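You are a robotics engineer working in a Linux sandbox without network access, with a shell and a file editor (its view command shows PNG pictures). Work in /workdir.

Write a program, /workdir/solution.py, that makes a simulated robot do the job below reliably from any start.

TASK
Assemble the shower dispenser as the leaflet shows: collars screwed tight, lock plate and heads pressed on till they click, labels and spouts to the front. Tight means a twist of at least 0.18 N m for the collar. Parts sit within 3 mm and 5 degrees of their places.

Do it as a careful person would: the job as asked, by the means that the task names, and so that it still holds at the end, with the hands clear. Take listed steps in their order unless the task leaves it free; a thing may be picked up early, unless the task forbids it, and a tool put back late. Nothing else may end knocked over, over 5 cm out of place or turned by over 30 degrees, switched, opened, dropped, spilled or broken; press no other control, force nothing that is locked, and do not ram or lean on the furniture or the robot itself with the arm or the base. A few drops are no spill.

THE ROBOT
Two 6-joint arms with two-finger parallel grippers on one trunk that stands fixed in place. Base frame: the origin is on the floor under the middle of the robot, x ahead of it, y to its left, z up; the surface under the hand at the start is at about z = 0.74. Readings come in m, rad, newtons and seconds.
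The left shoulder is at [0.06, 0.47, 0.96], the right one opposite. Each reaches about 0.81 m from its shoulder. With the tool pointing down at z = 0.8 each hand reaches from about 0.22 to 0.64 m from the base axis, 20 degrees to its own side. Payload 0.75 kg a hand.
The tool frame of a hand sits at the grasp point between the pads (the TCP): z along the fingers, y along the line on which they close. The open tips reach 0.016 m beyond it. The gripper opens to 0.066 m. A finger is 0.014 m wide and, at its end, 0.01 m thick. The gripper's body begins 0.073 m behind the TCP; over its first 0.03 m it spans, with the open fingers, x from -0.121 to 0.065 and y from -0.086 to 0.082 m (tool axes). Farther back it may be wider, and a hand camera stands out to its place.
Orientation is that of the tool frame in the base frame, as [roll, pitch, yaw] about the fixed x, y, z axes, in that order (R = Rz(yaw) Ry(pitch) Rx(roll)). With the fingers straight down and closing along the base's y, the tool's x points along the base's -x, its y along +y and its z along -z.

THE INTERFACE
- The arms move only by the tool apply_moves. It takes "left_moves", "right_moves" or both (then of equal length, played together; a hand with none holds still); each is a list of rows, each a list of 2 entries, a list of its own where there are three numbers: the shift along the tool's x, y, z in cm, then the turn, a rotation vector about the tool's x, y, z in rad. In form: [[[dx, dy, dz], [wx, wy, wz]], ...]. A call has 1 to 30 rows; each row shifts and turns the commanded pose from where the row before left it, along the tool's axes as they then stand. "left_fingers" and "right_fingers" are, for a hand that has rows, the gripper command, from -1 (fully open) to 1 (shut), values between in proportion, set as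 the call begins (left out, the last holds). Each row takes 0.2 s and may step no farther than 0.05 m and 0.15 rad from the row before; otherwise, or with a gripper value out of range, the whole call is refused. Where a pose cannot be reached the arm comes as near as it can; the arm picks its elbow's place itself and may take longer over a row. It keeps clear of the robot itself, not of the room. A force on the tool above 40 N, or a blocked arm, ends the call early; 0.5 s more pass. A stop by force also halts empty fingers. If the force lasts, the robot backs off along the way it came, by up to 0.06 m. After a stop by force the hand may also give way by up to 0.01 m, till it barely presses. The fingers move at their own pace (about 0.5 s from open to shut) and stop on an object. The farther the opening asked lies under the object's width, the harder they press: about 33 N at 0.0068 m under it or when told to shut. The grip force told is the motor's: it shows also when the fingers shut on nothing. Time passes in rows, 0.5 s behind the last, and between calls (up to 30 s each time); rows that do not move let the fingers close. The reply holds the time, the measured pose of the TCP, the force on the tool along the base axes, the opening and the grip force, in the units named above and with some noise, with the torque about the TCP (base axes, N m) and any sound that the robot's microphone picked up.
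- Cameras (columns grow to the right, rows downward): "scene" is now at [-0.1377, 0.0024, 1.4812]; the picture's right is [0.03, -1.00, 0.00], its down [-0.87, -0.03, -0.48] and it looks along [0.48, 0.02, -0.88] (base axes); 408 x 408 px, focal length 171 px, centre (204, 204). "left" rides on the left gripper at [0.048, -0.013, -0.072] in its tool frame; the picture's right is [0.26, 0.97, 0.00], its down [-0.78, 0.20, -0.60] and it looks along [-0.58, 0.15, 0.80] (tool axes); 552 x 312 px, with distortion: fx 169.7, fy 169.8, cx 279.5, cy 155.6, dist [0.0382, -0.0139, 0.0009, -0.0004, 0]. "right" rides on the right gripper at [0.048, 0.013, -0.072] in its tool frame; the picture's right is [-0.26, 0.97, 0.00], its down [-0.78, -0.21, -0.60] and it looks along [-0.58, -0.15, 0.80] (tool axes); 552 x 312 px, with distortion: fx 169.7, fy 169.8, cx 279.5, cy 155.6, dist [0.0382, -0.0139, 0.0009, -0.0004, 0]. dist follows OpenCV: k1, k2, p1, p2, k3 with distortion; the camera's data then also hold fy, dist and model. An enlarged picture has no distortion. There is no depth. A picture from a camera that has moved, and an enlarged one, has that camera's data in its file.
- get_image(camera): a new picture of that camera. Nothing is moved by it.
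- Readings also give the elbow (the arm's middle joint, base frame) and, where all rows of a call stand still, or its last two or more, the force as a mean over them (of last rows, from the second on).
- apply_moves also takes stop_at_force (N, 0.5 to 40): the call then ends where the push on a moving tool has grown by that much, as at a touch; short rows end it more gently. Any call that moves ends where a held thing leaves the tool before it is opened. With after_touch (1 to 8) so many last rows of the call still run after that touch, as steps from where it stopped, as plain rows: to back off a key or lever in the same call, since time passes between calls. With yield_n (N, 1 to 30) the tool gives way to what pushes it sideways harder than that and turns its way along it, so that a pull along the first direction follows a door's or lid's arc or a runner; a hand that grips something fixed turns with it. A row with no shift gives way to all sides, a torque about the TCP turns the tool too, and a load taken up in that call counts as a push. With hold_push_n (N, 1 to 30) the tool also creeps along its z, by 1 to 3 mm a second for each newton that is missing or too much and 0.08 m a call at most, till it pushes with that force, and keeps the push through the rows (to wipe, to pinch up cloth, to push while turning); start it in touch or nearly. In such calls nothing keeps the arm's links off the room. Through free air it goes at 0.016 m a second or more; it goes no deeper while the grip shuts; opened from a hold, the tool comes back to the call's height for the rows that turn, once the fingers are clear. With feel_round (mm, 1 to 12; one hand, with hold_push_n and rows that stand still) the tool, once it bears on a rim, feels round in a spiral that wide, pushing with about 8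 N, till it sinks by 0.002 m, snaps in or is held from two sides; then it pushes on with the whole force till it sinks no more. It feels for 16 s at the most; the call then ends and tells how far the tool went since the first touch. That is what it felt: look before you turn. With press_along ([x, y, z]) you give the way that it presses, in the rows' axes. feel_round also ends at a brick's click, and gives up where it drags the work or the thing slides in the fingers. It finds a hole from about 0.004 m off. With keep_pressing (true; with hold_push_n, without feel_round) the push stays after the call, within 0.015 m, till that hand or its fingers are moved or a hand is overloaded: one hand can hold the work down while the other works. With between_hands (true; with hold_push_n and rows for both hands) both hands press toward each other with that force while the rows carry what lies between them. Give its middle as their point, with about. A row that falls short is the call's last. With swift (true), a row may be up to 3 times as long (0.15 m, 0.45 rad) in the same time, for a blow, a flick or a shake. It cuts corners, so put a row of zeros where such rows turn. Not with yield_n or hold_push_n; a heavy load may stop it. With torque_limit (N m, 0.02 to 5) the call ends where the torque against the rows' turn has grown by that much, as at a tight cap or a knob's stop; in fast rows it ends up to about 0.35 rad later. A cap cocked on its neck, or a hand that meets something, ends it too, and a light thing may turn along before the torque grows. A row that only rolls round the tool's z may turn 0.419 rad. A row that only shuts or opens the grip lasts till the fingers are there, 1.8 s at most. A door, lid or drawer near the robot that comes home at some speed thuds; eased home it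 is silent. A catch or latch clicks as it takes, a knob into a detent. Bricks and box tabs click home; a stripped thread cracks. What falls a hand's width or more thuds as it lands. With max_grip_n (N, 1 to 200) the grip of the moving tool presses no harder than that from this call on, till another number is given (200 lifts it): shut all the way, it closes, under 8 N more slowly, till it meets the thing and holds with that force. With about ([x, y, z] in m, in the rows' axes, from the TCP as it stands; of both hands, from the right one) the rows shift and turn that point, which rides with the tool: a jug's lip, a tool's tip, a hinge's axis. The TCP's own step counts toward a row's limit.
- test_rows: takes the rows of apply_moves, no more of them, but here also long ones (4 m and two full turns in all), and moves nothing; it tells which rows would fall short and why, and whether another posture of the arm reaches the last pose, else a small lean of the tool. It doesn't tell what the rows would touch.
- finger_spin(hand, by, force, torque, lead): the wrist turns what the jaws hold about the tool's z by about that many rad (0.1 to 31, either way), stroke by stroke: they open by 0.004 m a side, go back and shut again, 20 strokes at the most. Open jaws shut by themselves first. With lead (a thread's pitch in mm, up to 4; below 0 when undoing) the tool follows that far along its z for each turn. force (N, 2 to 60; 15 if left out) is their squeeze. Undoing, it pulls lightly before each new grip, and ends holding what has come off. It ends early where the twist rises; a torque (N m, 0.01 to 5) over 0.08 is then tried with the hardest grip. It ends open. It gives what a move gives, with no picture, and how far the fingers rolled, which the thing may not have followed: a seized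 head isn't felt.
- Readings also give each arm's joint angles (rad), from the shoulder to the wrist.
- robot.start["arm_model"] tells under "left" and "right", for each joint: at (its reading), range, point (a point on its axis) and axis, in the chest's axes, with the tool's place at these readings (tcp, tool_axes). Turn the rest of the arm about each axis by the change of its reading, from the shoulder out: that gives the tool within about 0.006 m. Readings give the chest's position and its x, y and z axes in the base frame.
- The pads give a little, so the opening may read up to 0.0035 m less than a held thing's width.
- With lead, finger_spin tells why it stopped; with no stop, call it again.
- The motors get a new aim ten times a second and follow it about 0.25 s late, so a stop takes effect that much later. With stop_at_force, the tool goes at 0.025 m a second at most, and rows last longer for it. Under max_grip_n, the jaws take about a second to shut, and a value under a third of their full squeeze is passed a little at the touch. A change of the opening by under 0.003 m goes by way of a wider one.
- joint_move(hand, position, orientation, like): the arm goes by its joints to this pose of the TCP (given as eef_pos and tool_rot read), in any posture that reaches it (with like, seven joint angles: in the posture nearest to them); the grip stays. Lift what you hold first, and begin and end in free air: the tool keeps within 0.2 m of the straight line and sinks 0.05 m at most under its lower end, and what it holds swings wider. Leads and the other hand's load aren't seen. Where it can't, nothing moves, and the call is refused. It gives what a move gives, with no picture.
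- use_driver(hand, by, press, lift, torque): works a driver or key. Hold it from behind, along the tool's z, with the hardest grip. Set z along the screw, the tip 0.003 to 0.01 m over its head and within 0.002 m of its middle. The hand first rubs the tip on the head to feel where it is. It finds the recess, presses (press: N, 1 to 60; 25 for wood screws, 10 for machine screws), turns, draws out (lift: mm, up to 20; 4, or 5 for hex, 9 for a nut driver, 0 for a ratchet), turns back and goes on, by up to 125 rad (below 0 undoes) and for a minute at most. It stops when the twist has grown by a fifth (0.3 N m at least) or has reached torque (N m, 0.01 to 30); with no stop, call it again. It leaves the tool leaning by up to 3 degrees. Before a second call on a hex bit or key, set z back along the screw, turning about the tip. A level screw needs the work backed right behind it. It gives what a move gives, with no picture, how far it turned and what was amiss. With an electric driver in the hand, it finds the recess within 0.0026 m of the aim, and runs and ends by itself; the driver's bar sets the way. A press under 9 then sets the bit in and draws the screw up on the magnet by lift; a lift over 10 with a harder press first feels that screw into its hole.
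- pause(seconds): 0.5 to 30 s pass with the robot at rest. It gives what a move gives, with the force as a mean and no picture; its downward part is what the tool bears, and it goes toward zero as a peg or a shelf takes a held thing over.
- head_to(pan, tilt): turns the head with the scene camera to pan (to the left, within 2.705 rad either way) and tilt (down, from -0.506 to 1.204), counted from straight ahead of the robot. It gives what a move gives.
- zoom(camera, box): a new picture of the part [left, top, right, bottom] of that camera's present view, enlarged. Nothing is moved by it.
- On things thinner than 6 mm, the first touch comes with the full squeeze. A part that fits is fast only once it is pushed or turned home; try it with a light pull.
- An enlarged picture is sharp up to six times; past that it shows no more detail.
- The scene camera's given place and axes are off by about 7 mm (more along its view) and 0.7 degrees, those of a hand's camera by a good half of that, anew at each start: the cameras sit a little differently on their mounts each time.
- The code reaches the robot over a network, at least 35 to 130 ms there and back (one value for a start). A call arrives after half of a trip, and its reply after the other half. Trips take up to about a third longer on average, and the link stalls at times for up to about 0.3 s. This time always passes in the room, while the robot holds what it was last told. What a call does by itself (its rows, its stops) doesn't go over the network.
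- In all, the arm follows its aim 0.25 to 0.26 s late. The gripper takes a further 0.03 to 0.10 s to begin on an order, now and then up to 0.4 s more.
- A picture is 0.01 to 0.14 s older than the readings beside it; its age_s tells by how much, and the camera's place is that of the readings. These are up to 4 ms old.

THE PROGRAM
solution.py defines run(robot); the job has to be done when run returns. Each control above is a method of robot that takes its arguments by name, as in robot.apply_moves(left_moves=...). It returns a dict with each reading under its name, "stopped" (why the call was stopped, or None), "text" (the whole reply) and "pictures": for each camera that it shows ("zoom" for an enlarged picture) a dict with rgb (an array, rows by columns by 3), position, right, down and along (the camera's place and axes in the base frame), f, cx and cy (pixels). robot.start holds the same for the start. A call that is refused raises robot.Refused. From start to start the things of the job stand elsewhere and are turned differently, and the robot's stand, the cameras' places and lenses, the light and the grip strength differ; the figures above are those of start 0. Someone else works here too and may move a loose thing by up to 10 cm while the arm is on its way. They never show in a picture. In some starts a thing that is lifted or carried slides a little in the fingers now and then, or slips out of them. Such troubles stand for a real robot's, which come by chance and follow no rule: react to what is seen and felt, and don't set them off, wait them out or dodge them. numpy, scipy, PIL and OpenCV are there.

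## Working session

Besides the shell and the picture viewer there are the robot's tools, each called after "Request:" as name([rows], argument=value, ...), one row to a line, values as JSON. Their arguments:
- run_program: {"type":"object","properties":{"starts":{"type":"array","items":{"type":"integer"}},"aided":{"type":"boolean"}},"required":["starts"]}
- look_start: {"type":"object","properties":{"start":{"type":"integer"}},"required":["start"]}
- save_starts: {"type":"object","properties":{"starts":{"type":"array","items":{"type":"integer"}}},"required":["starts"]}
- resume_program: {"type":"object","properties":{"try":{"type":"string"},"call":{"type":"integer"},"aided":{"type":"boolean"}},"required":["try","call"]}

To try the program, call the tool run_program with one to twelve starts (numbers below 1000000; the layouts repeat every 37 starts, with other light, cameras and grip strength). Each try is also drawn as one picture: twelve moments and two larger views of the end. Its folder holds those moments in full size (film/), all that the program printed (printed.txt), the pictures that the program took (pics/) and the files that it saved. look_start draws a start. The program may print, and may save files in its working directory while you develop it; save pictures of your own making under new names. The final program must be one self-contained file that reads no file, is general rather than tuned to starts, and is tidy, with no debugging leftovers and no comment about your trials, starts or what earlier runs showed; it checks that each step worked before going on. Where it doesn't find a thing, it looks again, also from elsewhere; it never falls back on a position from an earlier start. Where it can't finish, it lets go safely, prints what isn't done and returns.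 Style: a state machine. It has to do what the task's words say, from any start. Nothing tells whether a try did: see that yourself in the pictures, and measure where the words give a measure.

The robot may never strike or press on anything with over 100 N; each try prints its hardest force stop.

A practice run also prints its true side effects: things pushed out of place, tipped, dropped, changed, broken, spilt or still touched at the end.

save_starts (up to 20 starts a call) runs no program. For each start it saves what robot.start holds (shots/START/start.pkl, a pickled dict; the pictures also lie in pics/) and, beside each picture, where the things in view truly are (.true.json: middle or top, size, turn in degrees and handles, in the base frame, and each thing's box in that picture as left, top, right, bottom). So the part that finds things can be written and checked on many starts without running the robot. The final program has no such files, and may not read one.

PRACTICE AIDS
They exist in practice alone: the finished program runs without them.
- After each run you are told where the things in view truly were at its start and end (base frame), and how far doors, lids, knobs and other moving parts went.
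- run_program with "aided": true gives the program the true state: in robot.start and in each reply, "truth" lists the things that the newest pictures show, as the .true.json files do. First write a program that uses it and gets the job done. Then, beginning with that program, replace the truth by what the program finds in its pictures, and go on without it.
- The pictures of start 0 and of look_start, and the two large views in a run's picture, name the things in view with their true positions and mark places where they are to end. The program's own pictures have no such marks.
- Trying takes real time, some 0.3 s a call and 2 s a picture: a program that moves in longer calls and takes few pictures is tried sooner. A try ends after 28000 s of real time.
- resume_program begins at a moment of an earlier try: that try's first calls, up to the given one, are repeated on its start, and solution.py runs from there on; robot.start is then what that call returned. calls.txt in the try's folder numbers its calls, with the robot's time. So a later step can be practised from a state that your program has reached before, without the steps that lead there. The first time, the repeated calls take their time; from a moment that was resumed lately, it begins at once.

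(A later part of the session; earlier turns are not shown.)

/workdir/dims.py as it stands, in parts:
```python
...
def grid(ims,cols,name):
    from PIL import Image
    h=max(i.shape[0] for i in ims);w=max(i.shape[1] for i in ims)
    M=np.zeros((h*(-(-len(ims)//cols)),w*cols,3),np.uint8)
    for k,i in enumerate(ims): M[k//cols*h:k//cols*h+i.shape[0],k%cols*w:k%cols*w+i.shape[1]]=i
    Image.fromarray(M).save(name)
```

Request:
run_program(starts=[43,45,46,48,52,54,55,58,61,64,65,70], aided=true)

```text
start 43: the program ran to its end; ended at 83 s after 75 calls; force stops 0; side effects: none; picture: runs/013_start43/film.png
truly, at the start (base frame, m): shampoo bottle middle [0.501, 0.301, 0.803], turned 143.0 degrees; pump middle [0.565, 0.39, 0.816], turned -90.0 degrees; conditioner bottle middle [0.479, -0.029, 0.803], turned 81.0 degrees; pump middle [0.565, 0.33, 0.816], turned -90.0 degrees; body wash bottle middle [0.668, 0.258, 0.777], turned -178.0 degrees; pump middle [0.565, 0.27, 0.816], turned -90.0 degrees; collar middle [0.378, -0.106, 0.758], turned -176.0 degrees; pump head middle [0.541, -0.125, 0.772], turned -90.0 degrees; collar middle [0.372, -0.163, 0.758], turned 120.0 degrees; pump head middle [0.541, -0.185, 0.772], turned -90.0 degrees; collar middle [0.39, -0.225, 0.758], turned -90.0 degrees; pump head middle [0.541, -0.245, 0.772], turned -90.0 degrees; lock plate middle [0.56, 0.06, 0.766], turned -90.0 degrees; dispenser bracket middle [0.395, 0.09, 0.806], turned -90.0 degrees; dispenser parts board middle [0.465, 0.09, 0.792], turned -90.0 degrees
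truly, at the end (base frame, m): shampoo bottle middle [0.501, 0.301, 0.803], turned 143.0 degrees; pump middle [0.565, 0.39, 0.816], turned -90.0 degrees; conditioner bottle middle [0.479, -0.029, 0.803], turned 81.0 degrees; pump middle [0.565, 0.33, 0.816], turned -90.0 degrees; body wash bottle middle [0.668, 0.258, 0.777], turned -178.0 degrees; pump middle [0.565, 0.27, 0.816], turned -90.0 degrees; collar middle [0.378, -0.106, 0.758], turned -176.0 degrees; pump head middle [0.541, -0.125, 0.772], turned -90.0 degrees; collar middle [0.372, -0.163, 0.758], turned 120.0 degrees; pump head middle [0.541, -0.185, 0.772], turned -90.0 degrees; collar middle [0.39, -0.225, 0.758], turned -90.0 degrees; pump head middle [0.541, -0.245, 0.772], turned -90.0 degrees; lock plate middle [0.56, 0.06, 0.766], turned -90.0 degrees

start 45: the program ran to its end; ended at 83 s after 76 calls; force stops 0; side effects: none; picture: runs/013_start45/film.png
truly, at the start (base frame, m): shampoo bottle middle [0.486, 0.35, 0.803], turned 162.0 degrees; pump middle [0.565, 0.39, 0.816], turned -90.0 degrees; conditioner bottle middle [0.671, 0.112, 0.772], turned 89.0 degrees; pump middle [0.565, 0.33, 0.816], turned -90.0 degrees; body wash bottle middle [0.358, 0.37, 0.803], turned -50.0 degrees; pump middle [0.565, 0.27, 0.816], turned -90.0 degrees; collar middle [0.39, -0.105, 0.758], turned -90.0 degrees; pump head middle [0.541, -0.125, 0.772], turned -90.0 degrees; collar middle [0.39, -0.165, 0.758], turned -90.0 degrees; pump head middle [0.548, -0.176, 0.762], turned 117.0 degrees; collar middle [0.402, -0.236, 0.758], turned 87.0 degrees; pump head middle [0.541, -0.245, 0.772], turned -90.0 degrees; lock plate middle [0.56, 0.06, 0.766], turned -90.0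 degrees; dispenser bracket middle [0.395, 0.09, 0.806], turned -90.0 degrees; dispenser parts board middle [0.465, 0.09, 0.792], turned -90.0 degrees
truly, at the end (base frame, m): shampoo bottle middle [0.486, 0.35, 0.803], turned 162.0 degrees; pump middle [0.565, 0.39, 0.816], turned -90.0 degrees; conditioner bottle middle [0.671, 0.112, 0.772], turned 89.0 degrees; pump middle [0.565, 0.33, 0.816], turned -90.0 degrees; body wash bottle middle [0.358, 0.37, 0.803], turned -50.0 degrees; pump middle [0.565, 0.27, 0.816], turned -90.0 degrees; collar middle [0.39, -0.105, 0.758], turned -90.0 degrees; pump head middle [0.541, -0.125, 0.772], turned -90.0 degrees; collar middle [0.39, -0.165, 0.758], turned -90.0 degrees; pump head middle [0.548, -0.176, 0.762], turned 117.0 degrees; collar middle [0.402, -0.236, 0.758], turned 87.0 degrees; pump head middle [0.541, -0.245, 0.772], turned -90.0 degrees; lock plate middle [0.56, 0.06, 0.766], turned -90.0 degrees

start 46: the program ran to its end; ended at 84 s after 75 calls; force stops 0; side effects: none; picture: runs/013_start46/film.png
truly, at the start (base frame, m): shampoo bottle middle [0.31, 0.112, 0.803], turned 115.0 degrees; pump middle [0.465, 0.24, 0.816], turned -90.0 degrees; conditioner bottle middle [0.392, 0.099, 0.803], turned -119.0 degrees; pump middle [0.465, 0.18, 0.816], turned -90.0 degrees; body wash bottle middle [0.557, 0.222, 0.797], turned 154.0 degrees; pump middle [0.465, 0.12, 0.816], turned -90.0 degrees; collar middle [0.29, -0.255, 0.758], turned -90.0 degrees; pump head middle [0.441, -0.275, 0.772], turned -90.0 degrees; collar middle [0.29, -0.315, 0.758], turned -90.0 degrees; pump head middle [0.441, -0.335, 0.772], turned -90.0 degrees; collar middle [0.275,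 -0.36, 0.758], turned 89.0 degrees; pump head middle [0.441, -0.395, 0.772], turned -90.0 degrees; lock plate middle [0.46, -0.09, 0.766], turned -90.0 degrees; dispenser bracket middle [0.295, -0.06, 0.806], turned -90.0 degrees; dispenser parts board middle [0.365, -0.06, 0.792], turned -90.0 degrees; leaflet middle [0.676, -0.129, 0.873], turned -96.0 degrees
truly, at the end (base frame, m): shampoo bottle middle [0.31, 0.112, 0.803], turned 115.0 degrees; conditioner bottle middle [0.392, 0.099, 0.803], turned -119.0 degrees; pump middle [0.465, 0.18, 0.816], turned -90.0 degrees; body wash bottle middle [0.557, 0.222, 0.797], turned 154.0 degrees; collar middle [0.29, -0.255, 0.758], turned -90.0 degrees; pump head middle [0.441, -0.275, 0.772], turned -90.0 degrees; collar middle [0.29, -0.315, 0.758], turned -90.0 degrees; pump head middle [0.441, -0.335, 0.772], turned -90.0 degrees; collar middle [0.275, -0.36, 0.758], turned 89.0 degrees; pump head middle [0.441, -0.395, 0.772], turned -90.0 degrees; lock plate middle [0.46, -0.09, 0.766], turned -90.0 degrees; yellow cloth middle [0.369, 0.465, 0.746]

start 48: the program ran to its end; ended at 83 s after 76 calls; force stops 0; side effects: none; picture: runs/013_start48/film.png
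truly, at the start (base frame, m): shampoo bottle middle [0.416, 0.347, 0.803], turned 76.0 degrees; pump middle [0.565, 0.44, 0.816], turned -90.0 degrees; conditioner bottle middle [0.494, 0.391, 0.803], turned -54.0 degrees; pump middle [0.565, 0.38, 0.816], turned -90.0 degrees; body wash bottle middle [0.711, 0.43, 0.765], turned 164.0 degrees; pump middle [0.565, 0.32, 0.816], turned -90.0 degrees; collar middle [0.39, -0.055, 0.758], turned -90.0 degrees; pump head middle [0.535, -0.081, 0.76], turned 22.0 degrees; collar middle [0.39, -0.115, 0.758], turned -90.0 degrees; pump head middle [0.541, -0.135, 0.772], turned -90.0 degrees; collar middle [0.39, -0.175, 0.758], turned -90.0 degrees; pump head middle [0.551, -0.223, 0.76], turned -17.0 degrees; lock plate middle [0.56, 0.11, 0.766], turned -90.0 degrees; dispenser bracket middle [0.395, 0.14, 0.806], turned -90.0 degrees; dispenser parts board middle [0.465, 0.14, 0.792], turned -90.0 degrees
truly, at the end (base frame, m): shampoo bottle middle [0.416, 0.347, 0.803], turned 76.0 degrees; pump middle [0.565, 0.44, 0.816], turned -90.0 degrees; conditioner bottle middle [0.494, 0.391, 0.803], turned -54.0 degrees; pump middle [0.565, 0.38, 0.816], turned -90.0 degrees; body wash bottle middle [0.711, 0.43, 0.765], turned 164.0 degrees; pump middle [0.565, 0.32, 0.816], turned -90.0 degrees; collar middle [0.39, -0.055, 0.758], turned -90.0 degrees; pump head middle [0.535, -0.081, 0.76], turned 22.0 degrees; collar middle [0.39, -0.115, 0.758], turned -90.0 degrees; pump head middle [0.541, -0.135, 0.772], turned -90.0 degrees; collar middle [0.39, -0.175, 0.758], turned -90.0 degrees; pump head middle [0.551, -0.223, 0.76], turned -17.0 degrees; lock plate middle [0.56, 0.11, 0.766], turned -90.0 degrees

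start 52: the program ran to its end; ended at 83 s after 75 calls; force stops 0; side effects: none; picture: runs/013_start52/film.png
truly, at the start (base frame, m): shampoo bottle middle [0.324, 0.338, 0.803], turned 29.0 degrees; pump middle [0.565, 0.29, 0.816], turned -90.0 degrees; conditioner bottle middle [0.318, 0.181, 0.803], turned -19.0 degrees; pump middle [0.565, 0.23, 0.816], turned -90.0 degrees; body wash bottle middle [0.605, 0.363, 0.803], turned 66.0 degrees; pump middle [0.565, 0.17, 0.816], turned -90.0 degrees; collar middle [0.39, -0.205, 0.758], turned -90.0 degrees; pump head middle [0.541, -0.225, 0.772], turned -90.0 degrees; collar middle [0.39, -0.265, 0.758], turned -90.0 degrees; pump head middle [0.541, -0.285, 0.772], turned -90.0 degrees; collar middle [0.39, -0.325, 0.758], turned -90.0 degrees; pump head middle [0.571, -0.361, 0.758], turned 106.0 degrees; lock plate middle [0.56, -0.04, 0.766], turned -90.0 degrees; dispenser bracket middle [0.395, -0.01, 0.806], turned -90.0 degrees; dispenser parts board middle [0.465, -0.01, 0.792], turned -90.0 degrees; yellow cloth middle [0.469, 0.515, 0.746]
truly, at the end (base frame, m): shampoo bottle middle [0.324, 0.338, 0.803], turned 29.0 degrees; pump middle [0.565, 0.29, 0.816], turned -90.0 degrees; conditioner bottle middle [0.318, 0.181, 0.803], turned -19.0 degrees; pump middle [0.565, 0.23, 0.816], turned -90.0 degrees; body wash bottle middle [0.605, 0.363, 0.803], turned 66.0 degrees; pump middle [0.565, 0.17, 0.816], turned -90.0 degrees; collar middle [0.39, -0.205, 0.758], turned -90.0 degrees; pump head middle [0.541, -0.225, 0.772], turned -90.0 degrees; collar middle [0.39, -0.265, 0.758], turned -90.0 degrees; pump head middle [0.541, -0.285, 0.772], turned -90.0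 degrees; collar middle [0.39, -0.325, 0.758], turned -90.0 degrees; pump head middle [0.571, -0.361, 0.758], turned 106.0 degrees; lock plate middle [0.56, -0.04, 0.766], turned -90.0 degrees

start 54: the program ran to its end; ended at 84 s after 76 calls; force stops 0; side effects: none; picture: runs/013_start54/film.png
truly, at the start (base frame, m): shampoo bottle middle [0.586, 0.398, 0.765], turned 3.0 degrees; pump middle [0.465, 0.44, 0.816], turned -90.0 degrees; conditioner bottle middle [0.391, 0.214, 0.803], turned 7.0 degrees; pump middle [0.465, 0.38, 0.816], turned -90.0 degrees; body wash bottle middle [0.385, 0.297, 0.803], turned 69.0 degrees; pump middle [0.465, 0.32, 0.816], turned -90.0 degrees; collar middle [0.29, -0.055, 0.758], turned -90.0 degrees; pump head middle [0.441, -0.075, 0.772], turned -90.0 degrees; collar middle [0.275, -0.12, 0.758], turned -98.0 degrees; pump head middle [0.441, -0.135, 0.772], turned -90.0 degrees; collar middle [0.276, -0.191, 0.758], turned 134.0 degrees; pump head middle [0.44, -0.205, 0.76], turned -153.0 degrees; lock plate middle [0.46, 0.11, 0.766], turned -90.0 degrees; dispenser bracket middle [0.295, 0.14, 0.806], turned -90.0 degrees; dispenser parts board middle [0.365, 0.14, 0.792], turned -90.0 degrees; leaflet middle [0.709, 0.129, 0.873], turned -78.0 degrees
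truly, at the end (base frame, m): shampoo bottle middle [0.586, 0.398, 0.765], turned 3.0 degrees; pump middle [0.465, 0.44, 0.816], turned -90.0 degrees; conditioner bottle middle [0.391, 0.214, 0.803], turned 7.0 degrees; pump middle [0.465, 0.38, 0.816], turned -90.0 degrees; body wash bottle middle [0.385, 0.297, 0.803], turned 69.0 degrees; pump middle [0.465, 0.32, 0.816], turned -90.0 degrees; collar middle [0.29, -0.055, 0.758], turned -90.0 degrees; pump head middle [0.441, -0.075, 0.772], turned -90.0 degrees; collar middle [0.275, -0.12, 0.758], turned -98.0 degrees; pump head middle [0.441, -0.135, 0.772], turned -90.0 degrees; collar middle [0.276, -0.191, 0.758], turned 134.0 degrees; pump head middle [0.44, -0.205, 0.76], turned -153.0 degrees; lock plate middle [0.46, 0.11, 0.766], turned -90.0 degrees; yellow cloth middle [0.369, 0.665, 0.746]

start 55: the program ran to its end; ended at 81 s after 75 calls; force stops 0; side effects: none; picture: runs/013_start55/film.png
truly, at the start (base frame, m): shampoo bottle middle [0.339, 0.306, 0.803], turned 2.0 degrees; pump middle [0.415, 0.34, 0.816], turned -90.0 degrees; conditioner bottle middle [0.239, 0.216, 0.803], turned -3.0 degrees; pump middle [0.415, 0.28, 0.816], turned -90.0 degrees; body wash bottle middle [0.548, 0.294, 0.765], turned -128.0 degrees; pump middle [0.415, 0.22, 0.816], turned -90.0 degrees; collar middle [0.24, -0.155, 0.758], turned -90.0 degrees; pump head middle [0.417, -0.171, 0.76], turned 0.0 degrees; collar middle [0.24, -0.215, 0.758], turned -90.0 degrees; pump head middle [0.391, -0.235, 0.772], turned -90.0 degrees; collar middle [0.24, -0.275, 0.758], turned -90.0 degrees; pump head middle [0.41, -0.303, 0.762], turned 127.0 degrees; lock plate middle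 [0.41, 0.01, 0.766], turned -90.0 degrees; dispenser bracket middle [0.245, 0.04, 0.806], turned -90.0 degrees; dispenser parts board middle [0.315, 0.04, 0.792], turned -90.0 degrees; leaflet middle [0.663, -0.029, 0.873], turned -98.0 degrees
truly, at the end (base frame, m): shampoo bottle middle [0.339, 0.306, 0.803], turned 2.0 degrees; conditioner bottle middle [0.239, 0.216, 0.803], turned -3.0 degrees; body wash bottle middle [0.548, 0.294, 0.765], turned -128.0 degrees; collar middle [0.24, -0.155, 0.758], turned -90.0 degrees; pump head middle [0.417, -0.171, 0.76], turned 0.0 degrees; collar middle [0.24, -0.215, 0.758], turned -90.0 degrees; pump head middle [0.391, -0.235, 0.772], turned -90.0 degrees; collar middle [0.24, -0.275, 0.758], turned -90.0 degrees; pump head middle [0.41, -0.303, 0.762], turned 127.0 degrees; lock plate middle [0.41, 0.01, 0.766], turned -90.0 degrees; yellow cloth middle [0.319, 0.565, 0.746]

start 58: the program ran to its end; ended at 82 s after 75 calls; force stops 0; side effects: none; picture: runs/013_start58/film.png
truly, at the start (base frame, m): shampoo bottle middle [0.666, 0.107, 0.784], turned 104.0 degrees; pump middle [0.565, 0.24, 0.816], turned -90.0 degrees; conditioner bottle middle [0.5, 0.104, 0.803], turned 175.0 degrees; pump middle [0.565, 0.18, 0.816], turned -90.0 degrees; body wash bottle middle [0.359, 0.248, 0.803], turned 99.0 degrees; pump middle [0.565, 0.12, 0.816], turned -90.0 degrees; collar middle [0.39, -0.255, 0.758], turned -90.0 degrees; pump head middle [0.541, -0.275, 0.772], turned -90.0 degrees; collar middle [0.4, -0.308, 0.758], turned -146.0 degrees; pump head middle [0.541, -0.335, 0.772], turned -90.0 degrees; collar middle [0.39, -0.375, 0.758], turned -90.0 degrees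; pump head middle [0.541, -0.395, 0.772], turned -90.0 degrees; lock plate middle [0.56, -0.09, 0.766], turned -90.0 degrees; yellow cloth middle [0.469, 0.465, 0.746]; dispenser bracket middle [0.395, -0.06, 0.806], turned -90.0 degrees; dispenser parts board middle [0.465, -0.06, 0.792], turned -90.0 degrees
truly, at the end (base frame, m): shampoo bottle middle [0.666, 0.107, 0.784], turned 104.0 degrees; pump middle [0.565, 0.24, 0.816], turned -90.0 degrees; conditioner bottle middle [0.5, 0.104, 0.803], turned 175.0 degrees; pump middle [0.565, 0.18, 0.816], turned -90.0 degrees; body wash bottle middle [0.359, 0.248, 0.803], turned 99.0 degrees; pump middle [0.565, 0.12, 0.816], turned -90.0 degrees; collar middle [0.39, -0.255, 0.758], turned -90.0 degrees; pump head middle [0.541, -0.275, 0.772], turned -90.0 degrees; collar middle [0.4, -0.308, 0.758], turned -146.0 degrees; pump head middle [0.541, -0.335, 0.772], turned -90.0 degrees; collar middle [0.39, -0.375, 0.758], turned -90.0 degrees; pump head middle [0.541, -0.395, 0.772], turned -90.0 degrees; lock plate middle [0.56, -0.09, 0.766], turned -90.0 degrees

start 61: the program ran to its end; ended at 88 s after 77 calls; force stops 0; side effects: none; picture: runs/013_start61/film.png
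truly, at the start (base frame, m): shampoo bottle middle [0.338, 0.41, 0.803], turned 25.0 degrees; pump middle [0.465, 0.44, 0.816], turned -90.0 degrees; conditioner bottle middle [0.373, 0.138, 0.803], turned -100.0 degrees; pump middle [0.465, 0.38, 0.816], turned -90.0 degrees; body wash bottle middle [0.518, 0.451, 0.803], turned -174.0 degrees; pump middle [0.465, 0.32, 0.816], turned -90.0 degrees; collar middle [0.29, -0.055, 0.758], turned -90.0 degrees; pump head middle [0.441, -0.075, 0.772], turned -90.0 degrees; collar middle [0.29, -0.115, 0.758], turned -90.0 degrees; pump head middle [0.441, -0.135, 0.772], turned -90.0 degrees; collar middle [0.288, -0.184, 0.758], turned -18.0 degrees; pump head middle [0.436, -0.204, 0.758], turned -139.0 degrees; lock plate middle [0.46, 0.11, 0.766], turned -90.0 degrees; dispenser bracket middle [0.295, 0.14, 0.806], turned -90.0 degrees; dispenser parts board middle [0.365, 0.14, 0.792], turned -90.0 degrees; yellow cloth middle [0.369, 0.665, 0.746]
truly, at the end (base frame, m): shampoo bottle middle [0.338, 0.41, 0.803], turned 25.0 degrees; pump middle [0.465, 0.44, 0.816], turned -90.0 degrees; conditioner bottle middle [0.373, 0.138, 0.803], turned -100.0 degrees; pump middle [0.465, 0.38, 0.816], turned -90.0 degrees; body wash bottle middle [0.518, 0.451, 0.803], turned -174.0 degrees; pump middle [0.465, 0.32, 0.816], turned -90.0 degrees; collar middle [0.29, -0.055, 0.758], turned -90.0 degrees; pump head middle [0.441, -0.075, 0.772], turned -90.0 degrees; collar middle [0.29, -0.115, 0.758], turned -90.0 degrees; pump head middle [0.441, -0.135, 0.772], turned -90.0 degrees; collar middle [0.288, -0.184, 0.758], turned -18.0 degrees; pump head middle [0.436, -0.204, 0.758], turned -139.0 degrees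; lock plate middle [0.46, 0.11, 0.766], turned -90.0 degrees; yellow cloth middle [0.369, 0.665, 0.746]

start 64: the program ran to its end; ended at 85 s after 75 calls; force stops 0; side effects: none; picture: runs/013_start64/film.png
truly, at the start (base frame, m): shampoo bottle middle [0.263, 0.06, 0.803], turned -88.0 degrees; pump middle [0.515, 0.34, 0.816], turned -90.0 degrees; conditioner bottle middle [0.266, 0.302, 0.803], turned -54.0 degrees; pump middle [0.515, 0.28, 0.816], turned -90.0 degrees; body wash bottle middle [0.295, 0.414, 0.803], turned -10.0 degrees; pump middle [0.515, 0.22, 0.816], turned -90.0 degrees; collar middle [0.34, -0.155, 0.758], turned -90.0 degrees; pump head middle [0.531, -0.17, 0.758], turned 143.0 degrees; collar middle [0.34, -0.215, 0.758], turned -90.0 degrees; pump head middle [0.491, -0.235, 0.772], turned -90.0 degrees; collar middle [0.34, -0.275, 0.758], turned -90.0 degrees; pump head middle [0.491, -0.295, 0.772], turned -90.0 degrees; lock plate middle [0.51, 0.01, 0.766], turned -90.0 degrees; dispenser bracket middle [0.345, 0.04, 0.806], turned -90.0 degrees; dispenser parts board middle [0.415, 0.04, 0.792], turned -90.0 degrees
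truly, at the end (base frame, m): shampoo bottle middle [0.263, 0.06, 0.803], turned -88.0 degrees; pump middle [0.515, 0.34, 0.816], turned -90.0 degrees; conditioner bottle middle [0.266, 0.302, 0.803], turned -54.0 degrees; body wash bottle middle [0.295, 0.414, 0.803], turned -10.0 degrees; collar middle [0.34, -0.155, 0.758], turned -90.0 degrees; pump head middle [0.531, -0.17, 0.758], turned 143.0 degrees; collar middle [0.34, -0.215, 0.758], turned -90.0 degrees; pump head middle [0.491, -0.235, 0.772], turned -90.0 degrees; collar middle [0.34, -0.275, 0.758], turned -90.0 degrees; pump head middle [0.491, -0.295, 0.772], turned -90.0 degrees; lock plate middle [0.51, 0.01, 0.766], turned -90.0 degrees; yellow cloth middle [0.419, 0.565, 0.746]

start 65: the program ran to its end; ended at 82 s after 75 calls; force stops 0; side effects: none; picture: runs/013_start65/film.png
truly, at the start (base frame, m): shampoo bottle middle [0.617, 0.236, 0.791], turned -89.0 degrees; conditioner bottle middle [0.539, 0.409, 0.803], turned -74.0 degrees; pump middle [0.515, 0.28, 0.816], turned -90.0 degrees; body wash bottle middle [0.428, 0.325, 0.803], turned -113.0 degrees; pump middle [0.515, 0.22, 0.816], turned -90.0 degrees; collar middle [0.34, -0.155, 0.758], turned -90.0 degrees; pump head middle [0.491, -0.175, 0.772], turned -90.0 degrees; collar middle [0.34, -0.215, 0.758], turned -90.0 degrees; pump head middle [0.491, -0.235, 0.772], turned -90.0 degrees; collar middle [0.326, -0.294, 0.758], turned 175.0 degrees; pump head middle [0.491, -0.295, 0.772], turned -90.0 degrees; lock plate middle [0.51, 0.01, 0.766], turned -90.0 degrees; dispenser bracket middle [0.345, 0.04, 0.806], turned -90.0 degrees; dispenser parts board middle [0.415, 0.04,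 0.792], turned -90.0 degrees; leaflet middle [0.733, 0.054, 0.873], turned -89.0 degrees
truly, at the end (base frame, m): shampoo bottle middle [0.617, 0.236, 0.791], turned -89.0 degrees; pump middle [0.515, 0.34, 0.816], turned -90.0 degrees; conditioner bottle middle [0.539, 0.409, 0.803], turned -74.0 degrees; pump middle [0.515, 0.28, 0.816], turned -90.0 degrees; body wash bottle middle [0.428, 0.325, 0.803], turned -113.0 degrees; pump middle [0.515, 0.22, 0.816], turned -90.0 degrees; collar middle [0.34, -0.155, 0.758], turned -90.0 degrees; pump head middle [0.491, -0.175, 0.772], turned -90.0 degrees; collar middle [0.34, -0.215, 0.758], turned -90.0 degrees; pump head middle [0.491, -0.235, 0.772], turned -90.0 degrees; collar middle [0.326, -0.294, 0.758], turned 175.0 degrees; pump head middle [0.491, -0.295, 0.772], turned -90.0 degrees; lock plate middle [0.51, 0.01, 0.766], turned -90.0 degrees; yellow cloth middle [0.419, 0.565, 0.746]

start 70: the program ran to its end; ended at 80 s after 75 calls; force stops 0; side effects: none; picture: runs/013_start70/film.png
truly, at the start (base frame, m): shampoo bottle middle [0.266, 0.236, 0.803], turned -64.0 degrees; pump middle [0.415, 0.34, 0.816], turned -90.0 degrees; conditioner bottle middle [0.341, 0.139, 0.803], turned 106.0 degrees; pump middle [0.415, 0.28, 0.816], turned -90.0 degrees; body wash bottle middle [0.33, 0.34, 0.803], turned -73.0 degrees; pump middle [0.415, 0.22, 0.816], turned -90.0 degrees; collar middle [0.24, -0.155, 0.758], turned -90.0 degrees; pump head middle [0.435, -0.16, 0.758], turned 94.0 degrees; collar middle [0.24, -0.215, 0.758], turned -90.0 degrees; pump head middle [0.391, -0.235, 0.772], turned -90.0 degrees; collar middle [0.223, -0.273, 0.758], turned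 3.0 degrees; pump head middle [0.391, -0.295, 0.772], turned -90.0 degrees; lock plate middle [0.41, 0.01, 0.766], turned -90.0 degrees; dispenser parts board middle [0.315, 0.04, 0.792], turned -90.0 degrees; dispenser bracket middle [0.245, 0.04, 0.806], turned -90.0 degrees; leaflet middle [0.622, 0.082, 0.873], turned -82.0 degrees
truly, at the end (base frame, m): shampoo bottle middle [0.266, 0.236, 0.803], turned -64.0 degrees; pump middle [0.415, 0.34, 0.816], turned -90.0 degrees; conditioner bottle middle [0.341, 0.139, 0.803], turned 106.0 degrees; pump middle [0.415, 0.28, 0.816], turned -90.0 degrees; body wash bottle middle [0.33, 0.34, 0.803], turned -73.0 degrees; pump middle [0.415, 0.22, 0.816], turned -90.0 degrees; collar middle [0.24, -0.155, 0.758], turned -90.0 degrees; pump head middle [0.435, -0.16, 0.758], turned 94.0 degrees; collar middle [0.24, -0.215, 0.758], turned -90.0 degrees; pump head middle [0.391, -0.235, 0.772], turned -90.0 degrees; collar middle [0.223, -0.273, 0.758], turned 3.0 degrees; pump head middle [0.391, -0.295, 0.772], turned -90.0 degrees; lock plate middle [0.41, 0.01, 0.766], turned -90.0 degrees; yellow cloth middle [0.319, 0.565, 0.746]
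```

```bash
cd /workdir; cat > t1.py <<'E'
from dims import *
import pickle,glob
ims=[]
for f in sorted(glob.glob('runs/01[23]*/log.pkl')):
    L=pickle.load(open(f,'rb'))['log']
    ims.append(L[1]['pic']['rgb'][30:330])
grid(ims,4,'v/a.png')
E
python3 t1.py
```

```text
(no output)
```

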